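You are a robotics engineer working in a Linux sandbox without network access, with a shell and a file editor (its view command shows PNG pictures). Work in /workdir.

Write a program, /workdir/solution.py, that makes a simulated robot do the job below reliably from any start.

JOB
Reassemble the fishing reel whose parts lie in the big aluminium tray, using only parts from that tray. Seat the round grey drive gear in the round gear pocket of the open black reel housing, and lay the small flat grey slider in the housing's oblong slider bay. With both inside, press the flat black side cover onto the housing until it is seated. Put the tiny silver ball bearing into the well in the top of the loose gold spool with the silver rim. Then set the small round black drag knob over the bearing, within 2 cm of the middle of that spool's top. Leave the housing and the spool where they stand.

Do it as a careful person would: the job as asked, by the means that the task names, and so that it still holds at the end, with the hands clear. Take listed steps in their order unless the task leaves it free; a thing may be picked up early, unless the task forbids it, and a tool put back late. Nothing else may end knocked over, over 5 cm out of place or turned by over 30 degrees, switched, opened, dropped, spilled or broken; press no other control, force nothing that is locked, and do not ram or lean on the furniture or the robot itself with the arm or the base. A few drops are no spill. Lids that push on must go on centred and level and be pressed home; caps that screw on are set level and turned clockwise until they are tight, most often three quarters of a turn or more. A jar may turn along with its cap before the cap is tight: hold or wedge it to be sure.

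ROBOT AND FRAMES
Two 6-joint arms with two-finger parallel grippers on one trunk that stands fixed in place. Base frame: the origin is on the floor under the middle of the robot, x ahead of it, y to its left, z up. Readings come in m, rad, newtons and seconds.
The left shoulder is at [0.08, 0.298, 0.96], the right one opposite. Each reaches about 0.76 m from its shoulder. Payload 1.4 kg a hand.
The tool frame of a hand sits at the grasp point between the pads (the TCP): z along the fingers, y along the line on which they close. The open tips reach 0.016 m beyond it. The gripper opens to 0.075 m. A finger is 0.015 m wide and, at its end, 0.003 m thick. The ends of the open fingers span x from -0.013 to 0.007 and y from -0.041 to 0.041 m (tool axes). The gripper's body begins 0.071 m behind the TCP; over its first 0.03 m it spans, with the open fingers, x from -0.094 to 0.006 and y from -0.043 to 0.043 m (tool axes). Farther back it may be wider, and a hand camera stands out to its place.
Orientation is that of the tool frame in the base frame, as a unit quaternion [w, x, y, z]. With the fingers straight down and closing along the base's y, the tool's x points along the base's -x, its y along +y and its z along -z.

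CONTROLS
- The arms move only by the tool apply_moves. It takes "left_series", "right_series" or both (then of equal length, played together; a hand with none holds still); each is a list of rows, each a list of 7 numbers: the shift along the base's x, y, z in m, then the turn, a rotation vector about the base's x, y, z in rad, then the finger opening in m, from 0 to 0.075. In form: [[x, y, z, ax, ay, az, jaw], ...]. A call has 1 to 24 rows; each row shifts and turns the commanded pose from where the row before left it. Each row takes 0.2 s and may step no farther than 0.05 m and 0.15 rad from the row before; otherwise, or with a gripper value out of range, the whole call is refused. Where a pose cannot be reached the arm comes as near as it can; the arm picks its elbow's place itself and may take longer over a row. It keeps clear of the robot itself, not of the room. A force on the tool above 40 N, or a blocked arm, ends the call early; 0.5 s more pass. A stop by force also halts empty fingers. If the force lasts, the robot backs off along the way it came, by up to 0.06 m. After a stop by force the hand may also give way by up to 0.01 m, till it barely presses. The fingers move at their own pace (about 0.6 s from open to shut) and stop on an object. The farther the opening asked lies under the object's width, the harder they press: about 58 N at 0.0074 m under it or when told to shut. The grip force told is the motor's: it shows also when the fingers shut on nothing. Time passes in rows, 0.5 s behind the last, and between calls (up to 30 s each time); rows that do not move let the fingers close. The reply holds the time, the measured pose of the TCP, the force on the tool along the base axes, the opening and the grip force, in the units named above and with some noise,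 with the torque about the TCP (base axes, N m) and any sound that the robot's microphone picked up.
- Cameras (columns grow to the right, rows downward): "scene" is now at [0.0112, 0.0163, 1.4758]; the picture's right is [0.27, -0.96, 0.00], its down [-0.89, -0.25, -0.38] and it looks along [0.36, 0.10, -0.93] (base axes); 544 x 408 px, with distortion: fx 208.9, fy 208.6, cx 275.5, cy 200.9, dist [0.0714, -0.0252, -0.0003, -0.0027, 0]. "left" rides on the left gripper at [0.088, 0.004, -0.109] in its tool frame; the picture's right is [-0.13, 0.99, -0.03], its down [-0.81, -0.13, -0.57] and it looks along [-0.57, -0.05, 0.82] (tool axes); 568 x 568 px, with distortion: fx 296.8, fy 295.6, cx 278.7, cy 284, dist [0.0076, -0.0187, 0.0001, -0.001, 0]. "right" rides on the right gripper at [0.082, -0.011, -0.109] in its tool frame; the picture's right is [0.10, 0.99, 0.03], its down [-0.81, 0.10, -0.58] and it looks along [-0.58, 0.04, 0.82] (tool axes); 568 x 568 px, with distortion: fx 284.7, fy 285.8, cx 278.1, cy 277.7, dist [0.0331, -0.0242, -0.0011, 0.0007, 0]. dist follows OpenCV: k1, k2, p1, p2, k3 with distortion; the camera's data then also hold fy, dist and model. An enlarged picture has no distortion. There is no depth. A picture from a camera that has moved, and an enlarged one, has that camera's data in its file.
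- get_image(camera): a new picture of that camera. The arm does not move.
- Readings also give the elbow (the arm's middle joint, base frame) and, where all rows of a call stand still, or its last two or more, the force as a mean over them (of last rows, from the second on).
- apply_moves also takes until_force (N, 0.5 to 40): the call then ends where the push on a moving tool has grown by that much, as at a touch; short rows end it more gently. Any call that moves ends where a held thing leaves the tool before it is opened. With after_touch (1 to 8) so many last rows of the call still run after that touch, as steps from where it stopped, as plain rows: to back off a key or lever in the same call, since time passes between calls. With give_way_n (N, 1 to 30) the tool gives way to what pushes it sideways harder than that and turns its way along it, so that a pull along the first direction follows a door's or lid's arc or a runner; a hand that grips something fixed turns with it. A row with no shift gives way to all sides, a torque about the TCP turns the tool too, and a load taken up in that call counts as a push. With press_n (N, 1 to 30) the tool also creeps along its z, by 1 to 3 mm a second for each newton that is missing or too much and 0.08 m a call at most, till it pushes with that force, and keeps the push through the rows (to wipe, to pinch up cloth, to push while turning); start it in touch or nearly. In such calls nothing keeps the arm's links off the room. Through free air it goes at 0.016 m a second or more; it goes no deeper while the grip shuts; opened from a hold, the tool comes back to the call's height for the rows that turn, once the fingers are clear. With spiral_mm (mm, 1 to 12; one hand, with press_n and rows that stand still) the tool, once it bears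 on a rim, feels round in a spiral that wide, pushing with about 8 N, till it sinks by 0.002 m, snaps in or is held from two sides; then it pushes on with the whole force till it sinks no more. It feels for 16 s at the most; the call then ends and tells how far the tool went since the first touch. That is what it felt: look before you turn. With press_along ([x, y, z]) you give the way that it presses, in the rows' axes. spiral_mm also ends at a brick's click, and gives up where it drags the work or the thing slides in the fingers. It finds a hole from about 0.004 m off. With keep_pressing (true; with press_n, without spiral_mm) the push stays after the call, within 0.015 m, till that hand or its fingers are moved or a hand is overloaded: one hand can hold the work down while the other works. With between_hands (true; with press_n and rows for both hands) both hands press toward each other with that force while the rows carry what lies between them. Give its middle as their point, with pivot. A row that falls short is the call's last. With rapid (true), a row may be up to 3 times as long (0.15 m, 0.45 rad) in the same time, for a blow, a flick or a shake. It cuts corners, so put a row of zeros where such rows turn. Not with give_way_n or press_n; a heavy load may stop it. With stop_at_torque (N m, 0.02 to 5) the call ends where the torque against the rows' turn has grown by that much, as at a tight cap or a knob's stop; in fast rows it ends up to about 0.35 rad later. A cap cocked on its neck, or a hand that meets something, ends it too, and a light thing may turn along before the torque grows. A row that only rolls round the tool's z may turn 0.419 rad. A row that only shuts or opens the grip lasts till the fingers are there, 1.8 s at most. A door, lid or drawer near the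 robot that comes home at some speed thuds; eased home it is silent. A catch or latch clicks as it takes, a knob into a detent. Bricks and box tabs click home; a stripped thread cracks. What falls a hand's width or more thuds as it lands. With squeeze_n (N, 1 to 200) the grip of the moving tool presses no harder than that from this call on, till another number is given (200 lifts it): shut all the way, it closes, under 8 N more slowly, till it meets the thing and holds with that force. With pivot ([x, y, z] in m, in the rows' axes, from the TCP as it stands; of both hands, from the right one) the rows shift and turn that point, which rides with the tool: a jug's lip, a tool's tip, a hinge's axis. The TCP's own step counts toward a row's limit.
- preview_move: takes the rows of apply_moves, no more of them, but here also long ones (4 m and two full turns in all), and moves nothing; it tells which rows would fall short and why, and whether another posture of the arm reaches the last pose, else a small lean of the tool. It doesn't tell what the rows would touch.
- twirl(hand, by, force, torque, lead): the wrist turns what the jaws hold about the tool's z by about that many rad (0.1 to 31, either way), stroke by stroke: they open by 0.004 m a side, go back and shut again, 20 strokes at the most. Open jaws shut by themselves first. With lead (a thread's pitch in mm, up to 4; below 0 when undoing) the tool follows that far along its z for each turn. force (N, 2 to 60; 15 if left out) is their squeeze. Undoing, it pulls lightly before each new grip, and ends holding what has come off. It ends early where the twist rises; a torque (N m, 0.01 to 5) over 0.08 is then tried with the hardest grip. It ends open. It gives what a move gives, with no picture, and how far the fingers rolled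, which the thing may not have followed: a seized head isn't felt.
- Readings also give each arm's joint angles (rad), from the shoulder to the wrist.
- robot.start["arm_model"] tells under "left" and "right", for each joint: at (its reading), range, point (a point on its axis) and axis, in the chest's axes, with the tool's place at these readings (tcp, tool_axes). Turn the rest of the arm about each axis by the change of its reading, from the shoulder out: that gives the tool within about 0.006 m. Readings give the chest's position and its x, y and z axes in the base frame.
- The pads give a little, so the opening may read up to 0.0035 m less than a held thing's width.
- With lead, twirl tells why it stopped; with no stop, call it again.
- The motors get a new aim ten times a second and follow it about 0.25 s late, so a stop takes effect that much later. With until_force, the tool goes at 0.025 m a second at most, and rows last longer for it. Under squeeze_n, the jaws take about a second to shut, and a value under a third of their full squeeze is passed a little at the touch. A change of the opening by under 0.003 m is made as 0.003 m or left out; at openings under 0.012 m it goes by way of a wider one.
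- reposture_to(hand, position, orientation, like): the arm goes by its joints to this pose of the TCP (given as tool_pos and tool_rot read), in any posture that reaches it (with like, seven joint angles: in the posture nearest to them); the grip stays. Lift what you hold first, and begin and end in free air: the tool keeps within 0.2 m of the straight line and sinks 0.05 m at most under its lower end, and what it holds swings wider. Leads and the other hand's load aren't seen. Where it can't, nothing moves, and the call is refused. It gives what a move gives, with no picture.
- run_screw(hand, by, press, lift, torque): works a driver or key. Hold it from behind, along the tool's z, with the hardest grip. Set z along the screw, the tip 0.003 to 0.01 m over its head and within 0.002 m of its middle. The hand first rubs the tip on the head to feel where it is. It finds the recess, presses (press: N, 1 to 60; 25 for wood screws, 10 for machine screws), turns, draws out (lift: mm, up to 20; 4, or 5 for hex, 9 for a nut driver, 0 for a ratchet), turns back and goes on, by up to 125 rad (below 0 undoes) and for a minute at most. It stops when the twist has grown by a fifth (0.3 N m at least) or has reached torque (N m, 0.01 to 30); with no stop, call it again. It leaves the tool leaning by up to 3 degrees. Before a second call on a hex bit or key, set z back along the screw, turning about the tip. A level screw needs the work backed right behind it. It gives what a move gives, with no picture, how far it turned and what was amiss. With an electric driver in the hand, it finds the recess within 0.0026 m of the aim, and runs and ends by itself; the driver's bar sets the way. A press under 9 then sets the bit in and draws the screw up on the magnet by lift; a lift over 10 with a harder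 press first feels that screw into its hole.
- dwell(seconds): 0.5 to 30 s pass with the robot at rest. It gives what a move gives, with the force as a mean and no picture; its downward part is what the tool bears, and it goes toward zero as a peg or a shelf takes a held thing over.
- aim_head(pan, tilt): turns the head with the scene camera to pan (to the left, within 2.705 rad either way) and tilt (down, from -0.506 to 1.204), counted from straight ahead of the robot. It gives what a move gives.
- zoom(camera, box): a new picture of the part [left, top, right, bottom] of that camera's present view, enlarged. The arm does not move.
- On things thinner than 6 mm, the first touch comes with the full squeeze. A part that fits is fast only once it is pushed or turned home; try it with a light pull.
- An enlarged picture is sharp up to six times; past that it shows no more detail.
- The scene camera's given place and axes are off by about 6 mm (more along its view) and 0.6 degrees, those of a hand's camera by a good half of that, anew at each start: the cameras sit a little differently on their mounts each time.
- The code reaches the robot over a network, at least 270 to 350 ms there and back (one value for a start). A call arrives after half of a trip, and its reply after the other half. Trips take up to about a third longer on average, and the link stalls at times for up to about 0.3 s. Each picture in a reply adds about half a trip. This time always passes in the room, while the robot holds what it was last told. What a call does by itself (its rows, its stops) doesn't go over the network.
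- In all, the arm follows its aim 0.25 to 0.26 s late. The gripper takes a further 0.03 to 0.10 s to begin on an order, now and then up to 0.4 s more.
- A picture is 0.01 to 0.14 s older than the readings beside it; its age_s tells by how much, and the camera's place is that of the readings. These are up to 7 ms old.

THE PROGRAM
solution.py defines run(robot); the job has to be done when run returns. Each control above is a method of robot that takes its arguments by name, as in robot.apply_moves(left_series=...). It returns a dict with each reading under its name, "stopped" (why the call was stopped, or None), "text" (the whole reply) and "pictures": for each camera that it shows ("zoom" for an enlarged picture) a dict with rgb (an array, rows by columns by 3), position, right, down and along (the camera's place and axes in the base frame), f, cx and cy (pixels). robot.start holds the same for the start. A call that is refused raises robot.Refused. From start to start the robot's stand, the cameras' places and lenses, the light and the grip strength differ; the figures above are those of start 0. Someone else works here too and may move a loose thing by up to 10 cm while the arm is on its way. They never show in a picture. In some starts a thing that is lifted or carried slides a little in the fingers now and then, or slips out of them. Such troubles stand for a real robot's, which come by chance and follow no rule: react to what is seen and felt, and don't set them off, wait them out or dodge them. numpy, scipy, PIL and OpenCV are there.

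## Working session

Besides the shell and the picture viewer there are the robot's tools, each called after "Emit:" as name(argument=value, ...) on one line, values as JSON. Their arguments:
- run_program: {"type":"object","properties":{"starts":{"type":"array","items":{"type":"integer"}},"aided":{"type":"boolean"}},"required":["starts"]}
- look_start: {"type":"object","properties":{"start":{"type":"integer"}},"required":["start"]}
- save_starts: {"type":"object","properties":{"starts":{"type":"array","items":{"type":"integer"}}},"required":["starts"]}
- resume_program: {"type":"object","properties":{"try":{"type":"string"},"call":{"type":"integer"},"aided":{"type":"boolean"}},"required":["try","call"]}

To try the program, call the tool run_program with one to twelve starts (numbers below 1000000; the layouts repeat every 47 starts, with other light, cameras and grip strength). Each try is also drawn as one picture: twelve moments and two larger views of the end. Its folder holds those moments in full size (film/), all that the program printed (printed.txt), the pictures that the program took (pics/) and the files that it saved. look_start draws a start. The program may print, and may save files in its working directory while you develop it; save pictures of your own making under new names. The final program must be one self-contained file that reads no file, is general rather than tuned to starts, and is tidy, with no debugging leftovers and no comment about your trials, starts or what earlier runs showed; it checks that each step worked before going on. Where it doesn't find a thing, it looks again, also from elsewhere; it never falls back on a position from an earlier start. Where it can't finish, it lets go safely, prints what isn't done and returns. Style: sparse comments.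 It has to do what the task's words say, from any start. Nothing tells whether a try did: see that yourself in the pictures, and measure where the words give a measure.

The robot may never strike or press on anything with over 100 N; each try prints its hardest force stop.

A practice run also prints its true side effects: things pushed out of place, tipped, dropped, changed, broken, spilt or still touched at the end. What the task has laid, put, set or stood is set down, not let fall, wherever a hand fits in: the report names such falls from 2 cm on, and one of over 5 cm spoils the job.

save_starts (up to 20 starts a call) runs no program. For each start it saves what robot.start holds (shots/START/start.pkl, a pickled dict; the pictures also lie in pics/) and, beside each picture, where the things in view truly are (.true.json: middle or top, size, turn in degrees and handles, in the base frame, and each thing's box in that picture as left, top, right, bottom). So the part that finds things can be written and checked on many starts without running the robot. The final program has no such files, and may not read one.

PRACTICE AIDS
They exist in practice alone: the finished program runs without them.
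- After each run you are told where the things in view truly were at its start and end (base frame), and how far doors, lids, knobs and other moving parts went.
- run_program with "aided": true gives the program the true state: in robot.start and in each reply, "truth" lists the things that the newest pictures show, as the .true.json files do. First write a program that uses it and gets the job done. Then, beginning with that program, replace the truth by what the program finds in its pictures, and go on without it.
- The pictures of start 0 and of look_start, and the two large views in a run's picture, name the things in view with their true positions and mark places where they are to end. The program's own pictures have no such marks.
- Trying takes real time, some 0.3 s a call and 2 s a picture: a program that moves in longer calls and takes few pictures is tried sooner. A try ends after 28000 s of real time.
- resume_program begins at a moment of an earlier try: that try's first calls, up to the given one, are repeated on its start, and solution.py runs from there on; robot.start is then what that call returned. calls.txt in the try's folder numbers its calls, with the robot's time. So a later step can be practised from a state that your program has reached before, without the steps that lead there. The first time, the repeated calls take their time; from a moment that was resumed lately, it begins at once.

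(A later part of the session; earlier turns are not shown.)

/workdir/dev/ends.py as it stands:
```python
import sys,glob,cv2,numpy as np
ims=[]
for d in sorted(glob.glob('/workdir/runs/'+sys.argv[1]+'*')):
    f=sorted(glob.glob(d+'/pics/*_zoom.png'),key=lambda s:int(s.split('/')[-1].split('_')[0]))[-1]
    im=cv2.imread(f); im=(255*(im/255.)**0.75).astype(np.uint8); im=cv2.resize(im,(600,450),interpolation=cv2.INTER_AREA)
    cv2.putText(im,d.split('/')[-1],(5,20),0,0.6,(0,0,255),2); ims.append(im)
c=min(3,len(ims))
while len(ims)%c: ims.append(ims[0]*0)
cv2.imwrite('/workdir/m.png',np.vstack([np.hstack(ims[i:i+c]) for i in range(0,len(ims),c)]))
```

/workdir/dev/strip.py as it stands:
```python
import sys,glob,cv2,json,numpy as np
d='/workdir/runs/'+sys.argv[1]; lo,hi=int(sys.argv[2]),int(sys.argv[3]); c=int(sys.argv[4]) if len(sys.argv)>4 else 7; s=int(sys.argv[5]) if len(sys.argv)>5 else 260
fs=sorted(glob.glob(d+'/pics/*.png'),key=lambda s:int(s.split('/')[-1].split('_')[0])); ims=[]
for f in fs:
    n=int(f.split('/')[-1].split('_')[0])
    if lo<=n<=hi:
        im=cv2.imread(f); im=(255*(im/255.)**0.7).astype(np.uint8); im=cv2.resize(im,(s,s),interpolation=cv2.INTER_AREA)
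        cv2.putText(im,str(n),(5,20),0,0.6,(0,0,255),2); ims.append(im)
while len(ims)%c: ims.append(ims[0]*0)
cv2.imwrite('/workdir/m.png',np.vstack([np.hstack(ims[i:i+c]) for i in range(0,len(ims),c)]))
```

Emit:
run_program(starts=[367,48,50,52,53,56,58,59,5012,70431,250007,999123])

```text
start 367: the program ran to its end; ended at 551 s after 229 calls; force stops 0; side effects: none; picture: runs/039_start367/film.png
truly, at the start (base frame, m): main drive gear middle [0.537, -0.182, 0.768], turned 27.0 degrees; gear pocket top [0.531, -0.022, 0.762], turned -121.0 degrees; oscillation slider middle [0.539, -0.069, 0.764], turned -107.0 degrees; slider bay top [0.541, -0.007, 0.767], turned -121.0 degrees; open reel housing middle [0.507, -0.025, 0.768], turned -121.0 degrees; large ball bearing middle [0.354, -0.077, 0.762], turned -67.0 degrees; gold spool well top [0.376, 0.048, 0.783], turned -94.0 degrees; loose drag knob middle [0.428, -0.033, 0.765], turned 175.0 degrees; gold spool middle [0.376, 0.048, 0.776], turned -95.0 degrees; sandpaper strip middle [0.334, -0.221, 0.76], turned -123.0 degrees; sandpaper strip middle [0.323, -0.225, 0.76], turned -68.0 degrees; sandpaper strip middle [0.326, -0.218, 0.76], turned -63.0 degrees; sandpaper strip middle [0.338, -0.207, 0.76], turned -167.0 degrees; sandpaper strip middle [0.317, -0.201, 0.76], turned -59.0 degrees; sandpaper strip middle [0.324, -0.194, 0.76], turned -65.0 degrees; sandpaper strip middle [0.343, -0.197, 0.76], turned -106.0 degrees
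truly, at the end (base frame, m): main drive gear middle [0.531, -0.021, 0.771], turned 58.0 degrees; gear pocket top [0.531, -0.021, 0.762], turned -120.0 degrees; oscillation slider middle [0.54, -0.006, 0.771], turned -122.0 degrees; slider bay top [0.541, -0.006, 0.767], turned -120.0 degrees; open reel housing middle [0.507, -0.025, 0.768], turned -120.0 degrees; large ball bearing middle [0.375, 0.05, 0.785], turned -53.0 degrees; gold spool well top [0.377, 0.048, 0.783], turned -94.0 degrees; loose drag knob middle [0.379, 0.048, 0.797], turned 178.0 degrees; gold spool middle [0.377, 0.048, 0.776], turned -95.0 degrees; stubby screwdriver middle [0.373, -0.326, 0.769], turned -154.0 degrees; green handled pliers middle [0.358, -0.432, 0.762], turned 178.0 degrees; green handled pliers handle middle [0.348, -0.443, 0.762], turned to 0.0 degrees (shut 0.0, open 32.0); small blue pliers middle [0.407, -0.394, 0.761], turned 163.0 degrees; small blue pliers handle middle [0.396, -0.401, 0.761], turned to 0.0 degrees (shut 0.0, open 32.0); sandpaper strip middle [0.323, -0.225, 0.76], turned -68.0 degrees; sandpaper strip middle [0.335, -0.221, 0.76], turned -123.0 degrees
truly, parts that move: green handled pliers handle turns from 0 (shut) to 32 (open) degrees: 0 at the start, 0 to 0 on the way, 0 at the end; small blue pliers handle turns from 0 (shut) to 32 (open) degrees: 0 at the start, 0 to 0 on the way, 0 at the end; blue banded reel crank turns from 0 (shut) to 360 (open) degrees: 0 at the start, 0 to 0 on the way, 0 at the end; yellow lined reel crank turns from 0 (shut) to 360 (open) degrees: 0 at the start, 0 to 0 on the way, 0 at the end; multitool handle turns from 42 (shut) to 0 (open) degrees: 0 at the start, 0 to 0 on the way, 0 at the end
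The reel is assembled.

start 48: the program ran to its end; ended at 411 s after 174 calls; force stops 0; side effects: none; picture: runs/039_start48/film.png
truly, at the start (base frame, m): main drive gear middle [0.585, -0.085, 0.776], turned -57.0 degrees; gear pocket top [0.56, 0.073, 0.77], turned -114.0 degrees; oscillation slider middle [0.574, 0.027, 0.771], turned -100.0 degrees; slider bay top [0.569, 0.089, 0.775], turned -114.0 degrees; open reel housing middle [0.538, 0.068, 0.776], turned -114.0 degrees; large ball bearing middle [0.394, -0.003, 0.769], turned -84.0 degrees; gold spool well top [0.399, 0.126, 0.79], turned -88.0 degrees; loose drag knob middle [0.458, 0.055, 0.772], turned 129.0 degrees; gold spool middle [0.399, 0.126, 0.783], turned -88.0 degrees; sandpaper strip middle [0.368, -0.129, 0.768], turned -52.0 degrees; sandpaper strip middle [0.374, -0.12, 0.768], turned -59.0 degrees; sandpaper strip middle [0.378, -0.109, 0.767], turned -100.0 degrees; sandpaper strip middle [0.379, -0.144, 0.767], turned -56.0 degrees; sandpaper strip middle [0.377, -0.151, 0.768], turned -62.0 degrees; sandpaper strip middle [0.394, -0.104, 0.768], turned -52.0 degrees; sandpaper strip middle [0.39, -0.132, 0.768], turned -161.0 degrees
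truly, at the end (base frame, m): main drive gear middle [0.56, 0.07, 0.778], turned -41.0 degrees; gear pocket top [0.56, 0.07, 0.77], turned -114.0 degrees; oscillation slider middle [0.567, 0.087, 0.779], turned -114.0 degrees; slider bay top [0.569, 0.086, 0.775], turned -114.0 degrees; open reel housing middle [0.537, 0.064, 0.776], turned -114.0 degrees; large ball bearing middle [0.399, 0.127, 0.792], turned -68.0 degrees; gold spool well top [0.399, 0.125, 0.79], turned -88.0 degrees; loose drag knob middle [0.399, 0.126, 0.804], turned 133.0 degrees; gold spool middle [0.399, 0.125, 0.783], turned -88.0 degrees; green handled pliers middle [0.429, -0.352, 0.77], turned -179.0 degrees; green handled pliers handle middle [0.42, -0.363, 0.77], turned to 0.0 degrees (shut 0.0, open 32.0); stubby screwdriver middle [0.428, -0.249, 0.777], turned -174.0 degrees; small blue pliers handle middle [0.455, -0.314, 0.769], turned to 0.0 degrees (shut 0.0, open 32.0); small blue pliers middle [0.465, -0.305, 0.769], turned 171.0 degrees; sandpaper strip middle [0.377, -0.151, 0.768], turned -62.0 degrees; sandpaper strip middle [0.379, -0.144, 0.767], turned -56.0 degrees
truly, parts that move: green handled pliers handle turns from 0 (shut) to 32 (open) degrees: 0 at the start, 0 to 0 on the way, 0 at the end; small blue pliers handle turns from 0 (shut) to 32 (open) degrees: 0 at the start, 0 to 0 on the way, 0 at the end; blue banded reel crank turns from 0 (shut) to 360 (open) degrees: 0 at the start, 0 to 0 on the way, 0 at the end; multitool handle turns from 42 (shut) to 0 (open) degrees: 0 at the start, 0 to 0 on the way, 0 at the end
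The reel is assembled.

start 50: the program ran to its end; ended at 520 s after 228 calls; force stops 0; side effects: none; picture: runs/039_start50/film.png
truly, at the start (base frame, m): main drive gear middle [0.54, -0.148, 0.768], turned -81.0 degrees; gear pocket top [0.527, 0.012, 0.762], turned -118.0 degrees; oscillation slider middle [0.538, -0.036, 0.763], turned 118.0 degrees; slider bay top [0.536, 0.027, 0.767], turned -118.0 degrees; open reel housing middle [0.504, 0.007, 0.768], turned -118.0 degrees; large ball bearing middle [0.351, -0.049, 0.761], turned -114.0 degrees; gold spool well top [0.37, 0.075, 0.782], turned -92.0 degrees; loose drag knob middle [0.425, -0.003, 0.764], turned -95.0 degrees; gold spool middle [0.37, 0.075, 0.775], turned -92.0 degrees; sandpaper strip middle [0.339, -0.196, 0.76], turned -121.0 degrees; sandpaper strip middle [0.342, -0.182, 0.76], turned -165.0 degrees; sandpaper strip middle [0.328, -0.199, 0.76], turned -66.0 degrees; sandpaper strip middle [0.331, -0.192, 0.759], turned -61.0 degrees; sandpaper strip middle [0.346, -0.171, 0.76], turned -103.0 degrees; sandpaper strip middle [0.321, -0.176, 0.76], turned -56.0 degrees; sandpaper strip middle [0.327, -0.168, 0.76], turned -63.0 degrees
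truly, at the end (base frame, m): main drive gear middle [0.526, 0.009, 0.77], turned -49.0 degrees; gear pocket top [0.526, 0.009, 0.762], turned -118.0 degrees; oscillation slider middle [0.535, 0.027, 0.771], turned 62.0 degrees; slider bay top [0.535, 0.025, 0.767], turned -118.0 degrees; open reel housing middle [0.502, 0.005, 0.768], turned -118.0 degrees; large ball bearing middle [0.369, 0.077, 0.784], turned -100.0 degrees; gold spool well top [0.37, 0.076, 0.782], turned -92.0 degrees; loose drag knob middle [0.37, 0.076, 0.796], turned -91.0 degrees; gold spool middle [0.37, 0.076, 0.775], turned -92.0 degrees; stubby screwdriver middle [0.371, -0.287, 0.769], turned 166.0 degrees; green handled pliers middle [0.379, -0.395, 0.762], turned 173.0 degrees; small blue pliers middle [0.401, -0.358, 0.761], turned 166.0 degrees; small blue pliers handle middle [0.389, -0.365, 0.761], turned to 0.0 degrees (shut 0.0, open 32.0); green handled pliers handle middle [0.368, -0.405, 0.762], turned to 0.0 degrees (shut 0.0, open 32.0); sandpaper strip middle [0.328, -0.199, 0.76], turned -66.0 degrees; sandpaper strip middle [0.339, -0.195, 0.76], turned -121.0 degrees
truly, parts that move: green handled pliers handle turns from 0 (shut) to 32 (open) degrees: 0 at the start, 0 to 0 on the way, 0 at the end; small blue pliers handle turns from 0 (shut) to 32 (open) degrees: 0 at the start, 0 to 0 on the way, 0 at the end; blue banded reel crank turns from 0 (shut) to 360 (open) degrees: 0 at the start, 0 to 0 on the way, 0 at the end
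The reel is assembled.

start 52: the program ran to its end; ended at 454 s after 190 calls; force stops 0; side effects: none; picture: runs/039_start52/film.png
truly, at the start (base frame, m): main drive gear middle [0.489, -0.043, 0.767], turned 63.0 degrees; gear pocket top [0.466, 0.116, 0.761], turned -115.0 degrees; oscillation slider middle [0.479, 0.07, 0.763], turned -92.0 degrees; slider bay top [0.474, 0.132, 0.766], turned -115.0 degrees; open reel housing middle [0.443, 0.11, 0.768], turned -115.0 degrees; large ball bearing middle [0.298, 0.042, 0.761], turned 64.0 degrees; gold spool well top [0.305, 0.169, 0.782], turned -88.0 degrees; loose drag knob middle [0.363, 0.091, 0.764], turned -85.0 degrees; gold spool middle [0.305, 0.169, 0.775], turned -89.0 degrees; fresh tissue middle [0.461, -0.463, 0.795], its own corners [[0.513, -0.41, 0.797], [0.391, -0.437, 0.799], [0.408, -0.514, 0.784], [0.53, -0.487, 0.786]], 100% lying open; striped tissue pack middle [0.458, -0.432, 0.774]; folded used tissue middle [0.387, 0.166, 0.761], its own corners [[0.38, 0.198, 0.759], [0.377, 0.198, 0.76], [0.377, 0.197, 0.76], [0.38, 0.198, 0.761]], 29% lying open; yellow lined reel crank middle [0.464, 0.259, 0.77], turned to 0.0 degrees (shut 0.0, open 360.0); medium flat screwdriver bit middle [0.466, 0.213, 0.762], turned 141.0 degrees; green handled pliers handle middle [0.328, -0.331, 0.762], turned to 0.0 degrees (shut 0.0, open 32.0); claw hammer middle [0.423, -0.343, 0.768], turned -156.0 degrees
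truly, at the end (base frame, m): main drive gear middle [0.465, 0.112, 0.77], turned 110.0 degrees; gear pocket top [0.464, 0.112, 0.761], turned -116.0 degrees; oscillation slider middle [0.478, 0.127, 0.771], turned -117.0 degrees; slider bay top [0.473, 0.128, 0.766], turned -116.0 degrees; open reel housing middle [0.441, 0.107, 0.768], turned -116.0 degrees; large ball bearing middle [0.304, 0.171, 0.784], turned 86.0 degrees; gold spool well top [0.305, 0.169, 0.782], turned -88.0 degrees; loose drag knob middle [0.306, 0.17, 0.796], turned -78.0 degrees; gold spool middle [0.305, 0.169, 0.775], turned -88.0 degrees; green handled pliers handle middle [0.328, -0.331, 0.762], turned to 0.0 degrees (shut 0.0, open 32.0); green handled pliers middle [0.334, -0.318, 0.762], turned -165.0 degrees; small blue pliers handle middle [0.372, -0.275, 0.761], turned to 0.0 degrees (shut 0.0, open 32.0); small blue pliers middle [0.382, -0.267, 0.761], turned 169.0 degrees; bottle cap middle [0.552, -0.25, 0.964], turned -89.0 degrees; claw hammer middle [0.423, -0.343, 0.768], turned -156.0 degrees; stubby screwdriver middle [0.344, -0.179, 0.768], turned -170.0 degrees
truly, parts that move: yellow lined reel crank turns from 0 (shut) to 360 (open) degrees: 0 at the start, 0 to 0 on the way, 0 at the end; green handled pliers handle turns from 0 (shut) to 32 (open) degrees: 0 at the start, 0 to 0 on the way, 0 at the end; small blue pliers handle turns from 0 (shut) to 32 (open) degrees: 0 at the start, 0 to 0 on the way, 0 at the end; blue banded reel crank turns from 0 (shut) to 360 (open) degrees: 0 at the start, 0 to 0 on the way, 0 at the end; multitool handle turns from 42 (shut) to 0 (open) degrees: 0 at the start, 0 to 0 on the way, 0 at the end
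The reel is assembled.

start 53: the program ran to its end; ended at 517 s after 228 calls; force stops 0; side effects: none; picture: runs/039_start53/film.png
truly, at the start (base frame, m): main drive gear middle [0.565, -0.131, 0.779], turned -29.0 degrees; gear pocket top [0.56, 0.029, 0.773], turned -121.0 degrees; oscillation slider middle [0.567, -0.018, 0.774], turned -68.0 degrees; slider bay top [0.57, 0.044, 0.778], turned -121.0 degrees; open reel housing middle [0.536, 0.026, 0.779], turned -121.0 degrees; large ball bearing middle [0.389, -0.026, 0.772], turned -71.0 degrees; gold spool well top [0.406, 0.1, 0.793], turned -95.0 degrees; loose drag knob middle [0.457, 0.019, 0.775], turned 103.0 degrees; gold spool middle [0.406, 0.1, 0.786], turned -95.0 degrees; green handled pliers handle middle [0.382, -0.379, 0.773], turned to 0.0 degrees (shut 0.0, open 32.0); green handled pliers middle [0.393, -0.37, 0.773], turned 171.0 degrees; small blue pliers handle middle [0.423, -0.349, 0.772], turned to 0.0 degrees (shut 0.0, open 32.0); small blue pliers middle [0.434, -0.342, 0.772], turned 163.0 degrees; fresh tissue middle [0.49, -0.545, 0.807], its own corners [[0.548, -0.499, 0.808], [0.424, -0.512, 0.81], [0.433, -0.59, 0.795], [0.557, -0.577, 0.798]], 100% lying open; striped tissue pack middle [0.492, -0.514, 0.786]; claw hammer middle [0.466, -0.422, 0.779], turned -163.0 degrees
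truly, at the end (base frame, m): main drive gear middle [0.555, 0.029, 0.781], turned 2.0 degrees; gear pocket top [0.555, 0.029, 0.773], turned -119.0 degrees; oscillation slider middle [0.566, 0.045, 0.782], turned -121.0 degrees; slider bay top [0.564, 0.044, 0.778], turned -119.0 degrees; open reel housing middle [0.531, 0.026, 0.779], turned -119.0 degrees; large ball bearing middle [0.406, 0.101, 0.795], turned -57.0 degrees; gold spool well top [0.406, 0.101, 0.793], turned -95.0 degrees; loose drag knob middle [0.407, 0.1, 0.807], turned 109.0 degrees; gold spool middle [0.406, 0.101, 0.786], turned -95.0 degrees; green handled pliers middle [0.393, -0.37, 0.773], turned 171.0 degrees; green handled pliers handle middle [0.382, -0.379, 0.773], turned to 0.0 degrees (shut 0.0, open 32.0); stubby screwdriver middle [0.388, -0.264, 0.779], turned 157.0 degrees; small blue pliers handle middle [0.423, -0.349, 0.772], turned to 0.0 degrees (shut 0.0, open 32.0); small blue pliers middle [0.434, -0.342, 0.772], turned 163.0 degrees; sandpaper strip middle [0.351, -0.172, 0.771], turned -69.0 degrees; sandpaper strip middle [0.362, -0.169, 0.771], turned -124.0 degrees
truly, parts that move: green handled pliers handle turns from 0 (shut) to 32 (open) degrees: 0 at the start, 0 to 0 on the way, 0 at the end; small blue pliers handle turns from 0 (shut) to 32 (open) degrees: 0 at the start, 0 to 0 on the way, 0 at the end; blue banded reel crank turns from 0 (shut) to 360 (open) degrees: 0 at the start, 0 to 0 on the way, 0 at the end; multitool handle turns from 42 (shut) to 0 (open) degrees: 0 at the start, 0 to 0 on the way, 0 at the end
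The reel is assembled.

start 56: the program ran to its end; ended at 481 s after 199 calls; force stops 0; side effects: none; picture: runs/039_start56/film.png
truly, at the start (base frame, m): main drive gear middle [0.532, -0.028, 0.766], turned 160.0 degrees; gear pocket top [0.5, 0.129, 0.76], turned -111.0 degrees; oscillation slider middle [0.515, 0.084, 0.762], turned -48.0 degrees; slider bay top [0.507, 0.146, 0.765], turned -111.0 degrees; open reel housing middle [0.477, 0.122, 0.766], turned -111.0 degrees; large ball bearing middle [0.338, 0.046, 0.76], turned 100.0 degrees; gold spool well top [0.336, 0.173, 0.781], turned -85.0 degrees; loose drag knob middle [0.4, 0.102, 0.763], turned -32.0 degrees; gold spool middle [0.336, 0.173, 0.774], turned -85.0 degrees; fresh tissue middle [0.528, -0.449, 0.794], its own corners [[0.577, -0.393, 0.795], [0.457, -0.427, 0.797], [0.479, -0.503, 0.783], [0.598, -0.469, 0.785]], 100% lying open; green handled pliers handle middle [0.389, -0.323, 0.76], turned to 0.0 degrees (shut 0.0, open 32.0); green handled pliers middle [0.395, -0.31, 0.76], turned -165.0 degrees; striped tissue pack middle [0.524, -0.418, 0.773]; claw hammer middle [0.483, -0.331, 0.766], turned -153.0 degrees; small blue pliers handle middle [0.428, -0.267, 0.759], turned to 0.0 degrees (shut 0.0, open 32.0); small blue pliers middle [0.438, -0.258, 0.759], turned 173.0 degrees
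truly, at the end (base frame, m): main drive gear middle [0.498, 0.127, 0.769], turned -170.0 degrees; gear pocket top [0.498, 0.127, 0.76], turned -111.0 degrees; oscillation slider middle [0.505, 0.144, 0.769], turned -111.0 degrees; slider bay top [0.505, 0.143, 0.765], turned -111.0 degrees; open reel housing middle [0.475, 0.12, 0.766], turned -111.0 degrees; large ball bearing middle [0.335, 0.172, 0.783], turned 119.0 degrees; gold spool well top [0.335, 0.172, 0.781], turned -84.0 degrees; loose drag knob middle [0.336, 0.173, 0.795], turned -26.0 degrees; gold spool middle [0.335, 0.172, 0.774], turned -85.0 degrees; green handled pliers middle [0.395, -0.31, 0.76], turned -165.0 degrees; green handled pliers handle middle [0.389, -0.323, 0.76], turned to 0.0 degrees (shut 0.0, open 32.0); small blue pliers handle middle [0.428, -0.267, 0.759], turned to 0.0 degrees (shut 0.0, open 32.0); small blue pliers middle [0.438, -0.258, 0.759], turned 173.0 degrees; stubby screwdriver middle [0.39, -0.185, 0.767], turned -155.0 degrees; yellow lined reel crank middle [0.489, 0.272, 0.769], turned to 0.0 degrees (shut 0.0, open 360.0); claw hammer middle [0.483, -0.331, 0.766], turned -153.0 degrees
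truly, parts that move: green handled pliers handle turns from 0 (shut) to 32 (open) degrees: 0 at the start, 0 to 0 on the way, 0 at the end; small blue pliers handle turns from 0 (shut) to 32 (open) degrees: 0 at the start, 0 to 0 on the way, 0 at the end; yellow lined reel crank turns from 0 (shut) to 360 (open) degrees: 0 at the start, 0 to 0 on the way, 0 at the end; blue banded reel crank turns from 0 (shut) to 360 (open) degrees: 0 at the start, 0 to 0 on the way, 0 at the end; multitool handle turns from 42 (shut) to 0 (open) degrees: 0 at the start, 0 to 0 on the way, 0 at the end
The reel is assembled.

start 58: the program ran to its end; ended at 515 s after 227 calls; force stops 0; side effects: none; picture: runs/039_start58/film.png
truly, at the start (base frame, m): main drive gear middle [0.581, -0.104, 0.771], turned -84.0 degrees; gear pocket top [0.562, 0.056, 0.765], turned -116.0 degrees; oscillation slider middle [0.58, 0.004, 0.766], turned -91.0 degrees; slider bay top [0.571, 0.071, 0.77], turned -116.0 degrees; open reel housing middle [0.539, 0.051, 0.771], turned -116.0 degrees; large ball bearing middle [0.397, -0.015, 0.764], turned 87.0 degrees; gold spool well top [0.402, 0.113, 0.785], turned -90.0 degrees; loose drag knob middle [0.46, 0.037, 0.767], turned -30.0 degrees; gold spool middle [0.402, 0.113, 0.778], turned -90.0 degrees; sandpaper strip middle [0.372, -0.163, 0.763], turned -64.0 degrees; sandpaper strip middle [0.374, -0.156, 0.763], turned -58.0 degrees; sandpaper strip middle [0.383, -0.159, 0.763], turned -119.0 degrees; sandpaper strip middle [0.363, -0.14, 0.763], turned -54.0 degrees; sandpaper strip middle [0.385, -0.145, 0.763], turned -163.0 degrees; sandpaper strip middle [0.369, -0.132, 0.763], turned -61.0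 degrees; sandpaper strip middle [0.389, -0.134, 0.763], turned -101.0 degrees
truly, at the end (base frame, m): main drive gear middle [0.559, 0.051, 0.773], turned -50.0 degrees; gear pocket top [0.558, 0.05, 0.765], turned -114.0 degrees; oscillation slider middle [0.568, 0.068, 0.774], turned -114.0 degrees; slider bay top [0.567, 0.066, 0.77], turned -114.0 degrees; open reel housing middle [0.536, 0.044, 0.771], turned -114.0 degrees; large ball bearing middle [0.402, 0.111, 0.787], turned 102.0 degrees; gold spool well top [0.401, 0.112, 0.785], turned -90.0 degrees; loose drag knob middle [0.402, 0.113, 0.799], turned -26.0 degrees; gold spool middle [0.401, 0.112, 0.778], turned -90.0 degrees; green handled pliers middle [0.417, -0.352, 0.765], turned 171.0 degrees; green handled pliers handle middle [0.406, -0.362, 0.765], turned to 0.0 degrees (shut 0.0, open 32.0); stubby screwdriver middle [0.449, -0.255, 0.772], turned -175.0 degrees; small blue pliers handle middle [0.458, -0.333, 0.764], turned to 0.0 degrees (shut 0.0, open 32.0); small blue pliers middle [0.469, -0.325, 0.764], turned 168.0 degrees; sandpaper strip middle [0.372, -0.163, 0.763], turned -64.0 degrees; sandpaper strip middle [0.374, -0.156, 0.763], turned -58.0 degrees
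truly, parts that move: green handled pliers handle turns from 0 (shut) to 32 (open) degrees: 0 at the start, 0 to 0 on the way, 0 at the end; small blue pliers handle turns from 0 (shut) to 32 (open) degrees: 0 at the start, 0 to 0 on the way, 0 at the end; blue banded reel crank turns from 0 (shut) to 360 (open) degrees: 0 at the start, 0 to 0 on the way, 0 at the end; multitool handle turns from 42 (shut) to 0 (open) degrees: 0 at the start, 0 to 0 on the way, 0 at the end
The reel is assembled.

start 59: the program ran to its end; ended at 449 s after 184 calls; force stops 0; side effects: none; picture: runs/039_start59/film.png
truly, at the start (base frame, m): main drive gear middle [0.474, -0.143, 0.761], turned 159.0 degrees; gear pocket top [0.472, 0.018, 0.755], turned -122.0 degrees; oscillation slider middle [0.48, -0.031, 0.757], turned 115.0 degrees; slider bay top [0.483, 0.033, 0.76], turned -122.0 degrees; open reel housing middle [0.449, 0.016, 0.762], turned -122.0 degrees; large ball bearing middle [0.302, -0.031, 0.755], turned -98.0 degrees; gold spool well top [0.321, 0.093, 0.776], turned -96.0 degrees; loose drag knob middle [0.37, 0.011, 0.758], turned 11.0 degrees; gold spool middle [0.321, 0.093, 0.769], turned -96.0 degrees; green handled pliers handle middle [0.283, -0.385, 0.756], turned to 0.0 degrees (shut 0.0, open 32.0); green handled pliers middle [0.294, -0.376, 0.756], turned 169.0 degrees; fresh tissue middle [0.387, -0.554, 0.789], its own corners [[0.446, -0.509, 0.791], [0.322, -0.519, 0.793], [0.328, -0.598, 0.778], [0.452, -0.588, 0.78]], 100% lying open; folded used tissue middle [0.401, 0.078, 0.755], its own corners [[0.399, 0.111, 0.753], [0.396, 0.111, 0.754], [0.396, 0.111, 0.754], [0.399, 0.111, 0.755]], 29% lying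 open; bottle cap middle [0.507, -0.357, 0.958], turned -96.0 degrees; reel side cover middle [0.318, 0.017, 0.757], turned -96.0 degrees; claw hammer middle [0.366, -0.43, 0.761], turned -164.0 degrees
truly, at the end (base frame, m): main drive gear middle [0.471, 0.016, 0.764], turned -154.0 degrees; gear pocket top [0.471, 0.015, 0.755], turned -122.0 degrees; oscillation slider middle [0.481, 0.031, 0.764], turned 58.0 degrees; slider bay top [0.481, 0.03, 0.76], turned -122.0 degrees; open reel housing middle [0.447, 0.013, 0.762], turned -122.0 degrees; large ball bearing middle [0.321, 0.094, 0.778], turned -83.0 degrees; gold spool well top [0.32, 0.093, 0.776], turned -97.0 degrees; loose drag knob middle [0.319, 0.093, 0.79], turned 18.0 degrees; gold spool middle [0.32, 0.093, 0.769], turned -97.0 degrees; bottle cap middle [0.507, -0.357, 0.958], turned -96.0 degrees; green handled pliers middle [0.294, -0.376, 0.756], turned 169.0 degrees; stubby screwdriver middle [0.309, -0.265, 0.762], turned -155.0 degrees; small blue pliers middle [0.337, -0.349, 0.755], turned 161.0 degrees; small blue pliers handle middle [0.325, -0.356, 0.755], turned to 0.0 degrees (shut 0.0, open 32.0); green handled pliers handle middle [0.283, -0.385, 0.756], turned to 0.0 degrees (shut 0.0, open 32.0); green degreaser bottle middle [0.507, -0.357, 0.856], turned -96.0 degrees
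truly, parts that move: green handled pliers handle turns from 0 (shut) to 32 (open) degrees: 0 at the start, 0 to 0 on the way, 0 at the end; small blue pliers handle turns from 0 (shut) to 32 (open) degrees: 0 at the start, 0 to 0 on the way, 0 at the end; blue banded reel crank turns from 0 (shut) to 360 (open) degrees: 0 at the start, 0 to 0 on the way, 0 at the end
The reel is assembled.

start 5012: the program ran to its end; ended at 444 s after 185 calls; force stops 0; side effects: none; picture: runs/039_start5012/film.png
truly, at the start (base frame, m): main drive gear middle [0.581, -0.078, 0.778], turned 115.0 degrees; gear pocket top [0.558, 0.081, 0.772], turned -115.0 degrees; oscillation slider middle [0.571, 0.035, 0.774], turned -101.0 degrees; slider bay top [0.566, 0.097, 0.777], turned -115.0 degrees; open reel housing middle [0.535, 0.075, 0.778], turned -115.0 degrees; large ball bearing middle [0.393, 0.013, 0.771], turned 97.0 degrees; gold spool well top [0.397, 0.135, 0.793], turned -88.0 degrees; loose drag knob middle [0.457, 0.06, 0.774], turned -79.0 degrees; gold spool middle [0.397, 0.135, 0.786], turned -89.0 degrees; sandpaper strip middle [0.364, -0.12, 0.77], turned -53.0 degrees; sandpaper strip middle [0.37, -0.111, 0.77], turned -59.0 degrees; sandpaper strip middle [0.374, -0.1, 0.77], turned -100.0 degrees; sandpaper strip middle [0.372, -0.142, 0.77], turned -62.0 degrees; sandpaper strip middle [0.375, -0.135, 0.77], turned -57.0 degrees; sandpaper strip middle [0.385, -0.124, 0.77], turned -161.0 degrees; sandpaper strip middle [0.383, -0.138, 0.77], turned -117.0 degrees
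truly, at the end (base frame, m): main drive gear middle [0.558, 0.079, 0.78], turned 141.0 degrees; gear pocket top [0.558, 0.08, 0.772], turned -115.0 degrees; oscillation slider middle [0.567, 0.096, 0.781], turned -115.0 degrees; slider bay top [0.567, 0.095, 0.777], turned -115.0 degrees; open reel housing middle [0.535, 0.074, 0.778], turned -115.0 degrees; large ball bearing middle [0.396, 0.135, 0.795], turned 112.0 degrees; gold spool well top [0.397, 0.134, 0.793], turned -88.0 degrees; loose drag knob middle [0.398, 0.135, 0.806], turned -74.0 degrees; gold spool middle [0.397, 0.134, 0.786], turned -89.0 degrees; green handled pliers middle [0.427, -0.337, 0.772], turned 178.0 degrees; green handled pliers handle middle [0.418, -0.348, 0.772], turned to 0.0 degrees (shut 0.0, open 32.0); stubby screwdriver middle [0.437, -0.22, 0.779], turned 174.0 degrees; small blue pliers handle middle [0.463, -0.31, 0.771], turned to 0.0 degrees (shut 0.0, open 32.0); small blue pliers middle [0.474, -0.302, 0.771], turned 169.0 degrees; sandpaper strip middle [0.373, -0.142, 0.77], turned -62.0 degrees; sandpaper strip middle [0.375, -0.135, 0.77], turned -57.0 degrees
truly, parts that move: green handled pliers handle turns from 0 (shut) to 32 (open) degrees: 0 at the start, 0 to 0 on the way, 0 at the end; small blue pliers handle turns from 0 (shut) to 32 (open) degrees: 0 at the start, 0 to 0 on the way, 0 at the end; blue banded reel crank turns from 0 (shut) to 360 (open) degrees: 0 at the start, 0 to 0 on the way, 0 at the end; multitool handle turns from 42 (shut) to 0 (open) degrees: 0 at the start, 0 to 0 on the way, 0 at the end
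The reel is assembled.

start 70431: the program ran to its end; ended at 517 s after 210 calls; force stops 0; side effects: none; picture: runs/039_start70431/film.png
truly, at the start (base frame, m): main drive gear middle [0.487, -0.084, 0.766], turned 151.0 degrees; gear pocket top [0.48, 0.076, 0.76], turned -120.0 degrees; oscillation slider middle [0.495, 0.024, 0.762], turned 107.0 degrees; slider bay top [0.491, 0.091, 0.765], turned -120.0 degrees; open reel housing middle [0.457, 0.073, 0.766], turned -120.0 degrees; large ball bearing middle [0.308, 0.019, 0.76], turned -106.0 degrees; gold spool well top [0.326, 0.146, 0.781], turned -94.0 degrees; loose drag knob middle [0.378, 0.068, 0.763], turned -124.0 degrees; gold spool middle [0.326, 0.146, 0.774], turned -94.0 degrees; fresh tissue middle [0.415, -0.499, 0.794], its own corners [[0.472, -0.452, 0.795], [0.348, -0.466, 0.797], [0.358, -0.544, 0.783], [0.482, -0.53, 0.785]], 100% lying open; green handled pliers handle middle [0.305, -0.333, 0.76], turned to 0.0 degrees (shut 0.0, open 32.0); green handled pliers middle [0.316, -0.324, 0.76], turned 171.0 degrees; reel side cover middle [0.326, 0.07, 0.762], turned -94.0 degrees; striped tissue pack middle [0.416, -0.468, 0.773]; claw hammer middle [0.39, -0.376, 0.766], turned -162.0 degrees; folded used tissue middle [0.407, 0.134, 0.76], its own corners [[0.404, 0.167, 0.758], [0.401, 0.167, 0.758], [0.401, 0.166, 0.759], [0.404, 0.166, 0.759]], 29% lying open
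truly, at the end (base frame, m): main drive gear middle [0.477, 0.076, 0.769], turned -165.0 degrees; gear pocket top [0.477, 0.076, 0.76], turned -120.0 degrees; oscillation slider middle [0.489, 0.09, 0.769], turned 60.0 degrees; slider bay top [0.487, 0.091, 0.765], turned -120.0 degrees; open reel housing middle [0.454, 0.073, 0.766], turned -120.0 degrees; large ball bearing middle [0.326, 0.148, 0.783], turned -88.0 degrees; gold spool well top [0.326, 0.147, 0.781], turned -94.0 degrees; loose drag knob middle [0.327, 0.146, 0.795], turned -118.0 degrees; gold spool middle [0.326, 0.147, 0.774], turned -94.0 degrees; bottle cap middle [0.528, -0.297, 0.962], turned -94.0 degrees; green handled pliers handle middle [0.305, -0.333, 0.76], turned to 0.0 degrees (shut 0.0, open 32.0); green handled pliers middle [0.316, -0.324, 0.76], turned 171.0 degrees; small blue pliers handle middle [0.346, -0.303, 0.759], turned to 0.0 degrees (shut 0.0, open 32.0); small blue pliers middle [0.357, -0.296, 0.759], turned 163.0 degrees; stubby screwdriver middle [0.326, -0.232, 0.767], turned 170.0 degrees; claw hammer middle [0.39, -0.376, 0.766], turned -162.0 degrees
truly, parts that move: green handled pliers handle turns from 0 (shut) to 32 (open) degrees: 0 at the start, 0 to 0 on the way, 0 at the end; small blue pliers handle turns from 0 (shut) to 32 (open) degrees: 0 at the start, 0 to 0 on the way, 0 at the end; blue banded reel crank turns from 0 (shut) to 360 (open) degrees: 0 at the start, 0 to 0 on the way, 0 at the end
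Setback: stopped in row 6 (left hand): the held thing left the tool; the commanded pose is now the measured one.
The reel is assembled.

start 250007: the program ran to its end; ended at 478 s after 197 calls; force stops 0; side effects: none; picture: runs/039_start250007/film.png
truly, at the start (base frame, m): main drive gear middle [0.517, -0.07, 0.771], turned 24.0 degrees; gear pocket top [0.491, 0.088, 0.765], turned -114.0 degrees; oscillation slider middle [0.505, 0.042, 0.767], turned -100.0 degrees; slider bay top [0.499, 0.104, 0.77], turned -114.0 degrees; open reel housing middle [0.468, 0.082, 0.771], turned -114.0 degrees; large ball bearing middle [0.323, 0.01, 0.765], turned -55.0 degrees; gold spool well top [0.329, 0.139, 0.786], turned -88.0 degrees; loose drag knob middle [0.39, 0.065, 0.768], turned -46.0 degrees; gold spool middle [0.329, 0.139, 0.779], turned -88.0 degrees; folded used tissue middle [0.411, 0.137, 0.765], its own corners [[0.404, 0.169, 0.763], [0.401, 0.168, 0.763], [0.401, 0.168, 0.764], [0.404, 0.169, 0.764]], 29% lying open; reel side cover middle [0.339, 0.064, 0.767], turned -88.0 degrees; yellow lined reel crank middle [0.487, 0.232, 0.774], turned to 0.0 degrees (shut 0.0, open 360.0); medium flat screwdriver bit middle [0.489, 0.185, 0.766], turned 141.0 degrees; large cross screwdriver bit middle [0.497, 0.161, 0.766], turned -173.0 degrees; green handled pliers handle middle [0.366, -0.34, 0.765], turned to 0.0 degrees (shut 0.0, open 32.0); green handled pliers middle [0.376, -0.329, 0.765], turned 178.0 degrees
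truly, at the end (base frame, m): main drive gear middle [0.489, 0.084, 0.774], turned 55.0 degrees; gear pocket top [0.489, 0.084, 0.765], turned -114.0 degrees; oscillation slider middle [0.496, 0.101, 0.774], turned -113.0 degrees; slider bay top [0.497, 0.1, 0.77], turned -114.0 degrees; open reel housing middle [0.466, 0.078, 0.771], turned -114.0 degrees; large ball bearing middle [0.328, 0.14, 0.788], turned -38.0 degrees; gold spool well top [0.329, 0.139, 0.786], turned -88.0 degrees; loose drag knob middle [0.331, 0.138, 0.8], turned -42.0 degrees; gold spool middle [0.329, 0.139, 0.779], turned -88.0 degrees; green handled pliers handle middle [0.366, -0.34, 0.765], turned to 0.0 degrees (shut 0.0, open 32.0); green handled pliers middle [0.376, -0.329, 0.765], turned 178.0 degrees; small blue pliers handle middle [0.403, -0.304, 0.765], turned to 0.0 degrees (shut 0.0, open 32.0); small blue pliers middle [0.413, -0.296, 0.765], turned 170.0 degrees; stubby screwdriver middle [0.391, -0.227, 0.772], turned -172.0 degrees; bottle cap middle [0.583, -0.277, 0.967], turned -88.0 degrees; claw hammer middle [0.455, -0.371, 0.771], turned -155.0 degrees
truly, parts that move: yellow lined reel crank turns from 0 (shut) to 360 (open) degrees: 0 at the start, 0 to 0 on the way, 0 at the end; green handled pliers handle turns from 0 (shut) to 32 (open) degrees: 0 at the start, 0 to 0 on the way, 0 at the end; small blue pliers handle turns from 0 (shut) to 32 (open) degrees: 0 at the start, 0 to 0 on the way, 0 at the end; blue banded reel crank turns from 0 (shut) to 360 (open) degrees: 0 at the start, 0 to 0 on the way, 0 at the end; multitool handle turns from 42 (shut) to 0 (open) degrees: 0 at the start, 0 to 0 on the way, 0 at the end
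The reel is assembled.

start 999123: the program ran to its end; ended at 494 s after 218 calls; force stops 0; side effects: none; picture: runs/039_start999123/film.png
truly, at the start (base frame, m): main drive gear middle [0.552, -0.018, 0.764], turned 154.0 degrees; gear pocket top [0.516, 0.139, 0.758], turned -110.0 degrees; oscillation slider middle [0.533, 0.094, 0.759], turned -59.0 degrees; slider bay top [0.523, 0.155, 0.763], turned -110.0 degrees; open reel housing middle [0.494, 0.132, 0.764], turned -110.0 degrees; large ball bearing middle [0.352, 0.056, 0.757], turned -78.0 degrees; gold spool well top [0.352, 0.179, 0.778], turned -84.0 degrees; loose drag knob middle [0.417, 0.11, 0.76], turned -8.0 degrees; gold spool middle [0.352, 0.179, 0.771], turned -84.0 degrees; fresh tissue middle [0.557, -0.438, 0.792], its own corners [[0.605, -0.382, 0.793], [0.486, -0.418, 0.795], [0.509, -0.493, 0.78], [0.628, -0.457, 0.783]], 100% lying open; green handled pliers handle middle [0.419, -0.296, 0.758], turned to 0.0 degrees (shut 0.0, open 32.0); striped tissue pack middle [0.552, -0.408, 0.771]; green handled pliers middle [0.428, -0.285, 0.758], turned -178.0 degrees; folded used tissue middle [0.434, 0.182, 0.758], its own corners [[0.424, 0.214, 0.756], [0.421, 0.213, 0.756], [0.421, 0.213, 0.756], [0.424, 0.213, 0.757]], 29% lying open; reel side cover middle [0.366, 0.105, 0.76], turned -84.0 degrees; claw hammer middle [0.51, -0.322, 0.764], turned -152.0 degrees
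truly, at the end (base frame, m): main drive gear middle [0.514, 0.14, 0.766], turned -161.0 degrees; gear pocket top [0.514, 0.14, 0.758], turned -110.0 degrees; oscillation slider middle [0.521, 0.157, 0.767], turned -110.0 degrees; slider bay top [0.521, 0.156, 0.763], turned -110.0 degrees; open reel housing middle [0.492, 0.132, 0.764], turned -110.0 degrees; large ball bearing middle [0.351, 0.178, 0.78], turned -60.0 degrees; gold spool well top [0.352, 0.179, 0.778], turned -84.0 degrees; loose drag knob middle [0.352, 0.179, 0.792], turned -1.0 degrees; gold spool middle [0.352, 0.179, 0.771], turned -84.0 degrees; green handled pliers handle middle [0.419, -0.296, 0.758], turned to 0.0 degrees (shut 0.0, open 32.0); green handled pliers middle [0.428, -0.285, 0.758], turned -178.0 degrees; stubby screwdriver middle [0.417, -0.189, 0.765], turned -165.0 degrees; small blue pliers handle middle [0.453, -0.259, 0.757], turned to 0.0 degrees (shut 0.0, open 32.0); small blue pliers middle [0.463, -0.249, 0.757], turned 174.0 degrees; yellow lined reel crank middle [0.503, 0.282, 0.766], turned to 0.0 degrees (shut 0.0, open 360.0); folded used tissue middle [0.434, 0.182, 0.758], its own corners [[0.424, 0.214, 0.756], [0.422, 0.213, 0.756], [0.421, 0.213, 0.756], [0.424, 0.214, 0.757]], 29% lying open
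truly, parts that move: green handled pliers handle turns from 0 (shut) to 32 (open) degrees: 0 at the start, 0 to 0 on the way, 0 at the end; small blue pliers handle turns from 0 (shut) to 32 (open) degrees: 0 at the start, 0 to 0 on the way, 0 at the end; yellow lined reel crank turns from 0 (shut) to 360 (open) degrees: 0 at the start, 0 to 0 on the way, 0 at the end; blue banded reel crank turns from 0 (shut) to 360 (open) degrees: 0 at the start, 0 to 0 on the way, 0 at the end; multitool handle turns from 42 (shut) to 0 (open) degrees: 0 at the start, 0 to 0 on the way, 0 at the end
The reel is assembled.
```

```bash
cd /workdir && python3 dev/strip.py 039_start70431 56 215 10 180; cp m.png m1.png; python3 dev/ends.py 039; cmp solution.py runs/039_start48/solution.py && echo identical; grep -nE 'open\(|pickle|json|truth|print\(|imwrite|#' solution.py | grep -v '# -' ; ls runs | grep -E '^03[89]'
```

```text
identical
258:KNUCKLE = (6.5, 0, -38)  # beyond it the gripper's body blocks the hand camera's view
301:        self.limits[2, 0] = 0.33  # keeps the elbow bent
429:    def open(self, gap):
1037:GEAR_TIP = 10 * DEG  # the gear goes into its pocket near edge first
1253:        low = 2 if on_base and name == "cover" else 0  # any lower, the pads would take the housing too
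1367:        self.arms[side].open(self.arms[side].gap + 5)
1384:        arm.open(4)
1421:                if plan.side not in self.eyes.calibrated:  # its errors change what the arm can reach
1443:                    arm.open(arm.gap + 6)
1452:                print("The reel is assembled.")
1456:            print(f"Setback: {trouble}.")
1465:    print("Not done, these parts are not fitted:", ", ".join(job.undone()))
039_start250007
039_start367
039_start48
039_start50
039_start5012
039_start52
039_start53
039_start56
039_start58
039_start59
039_start70431
039_start999123
```

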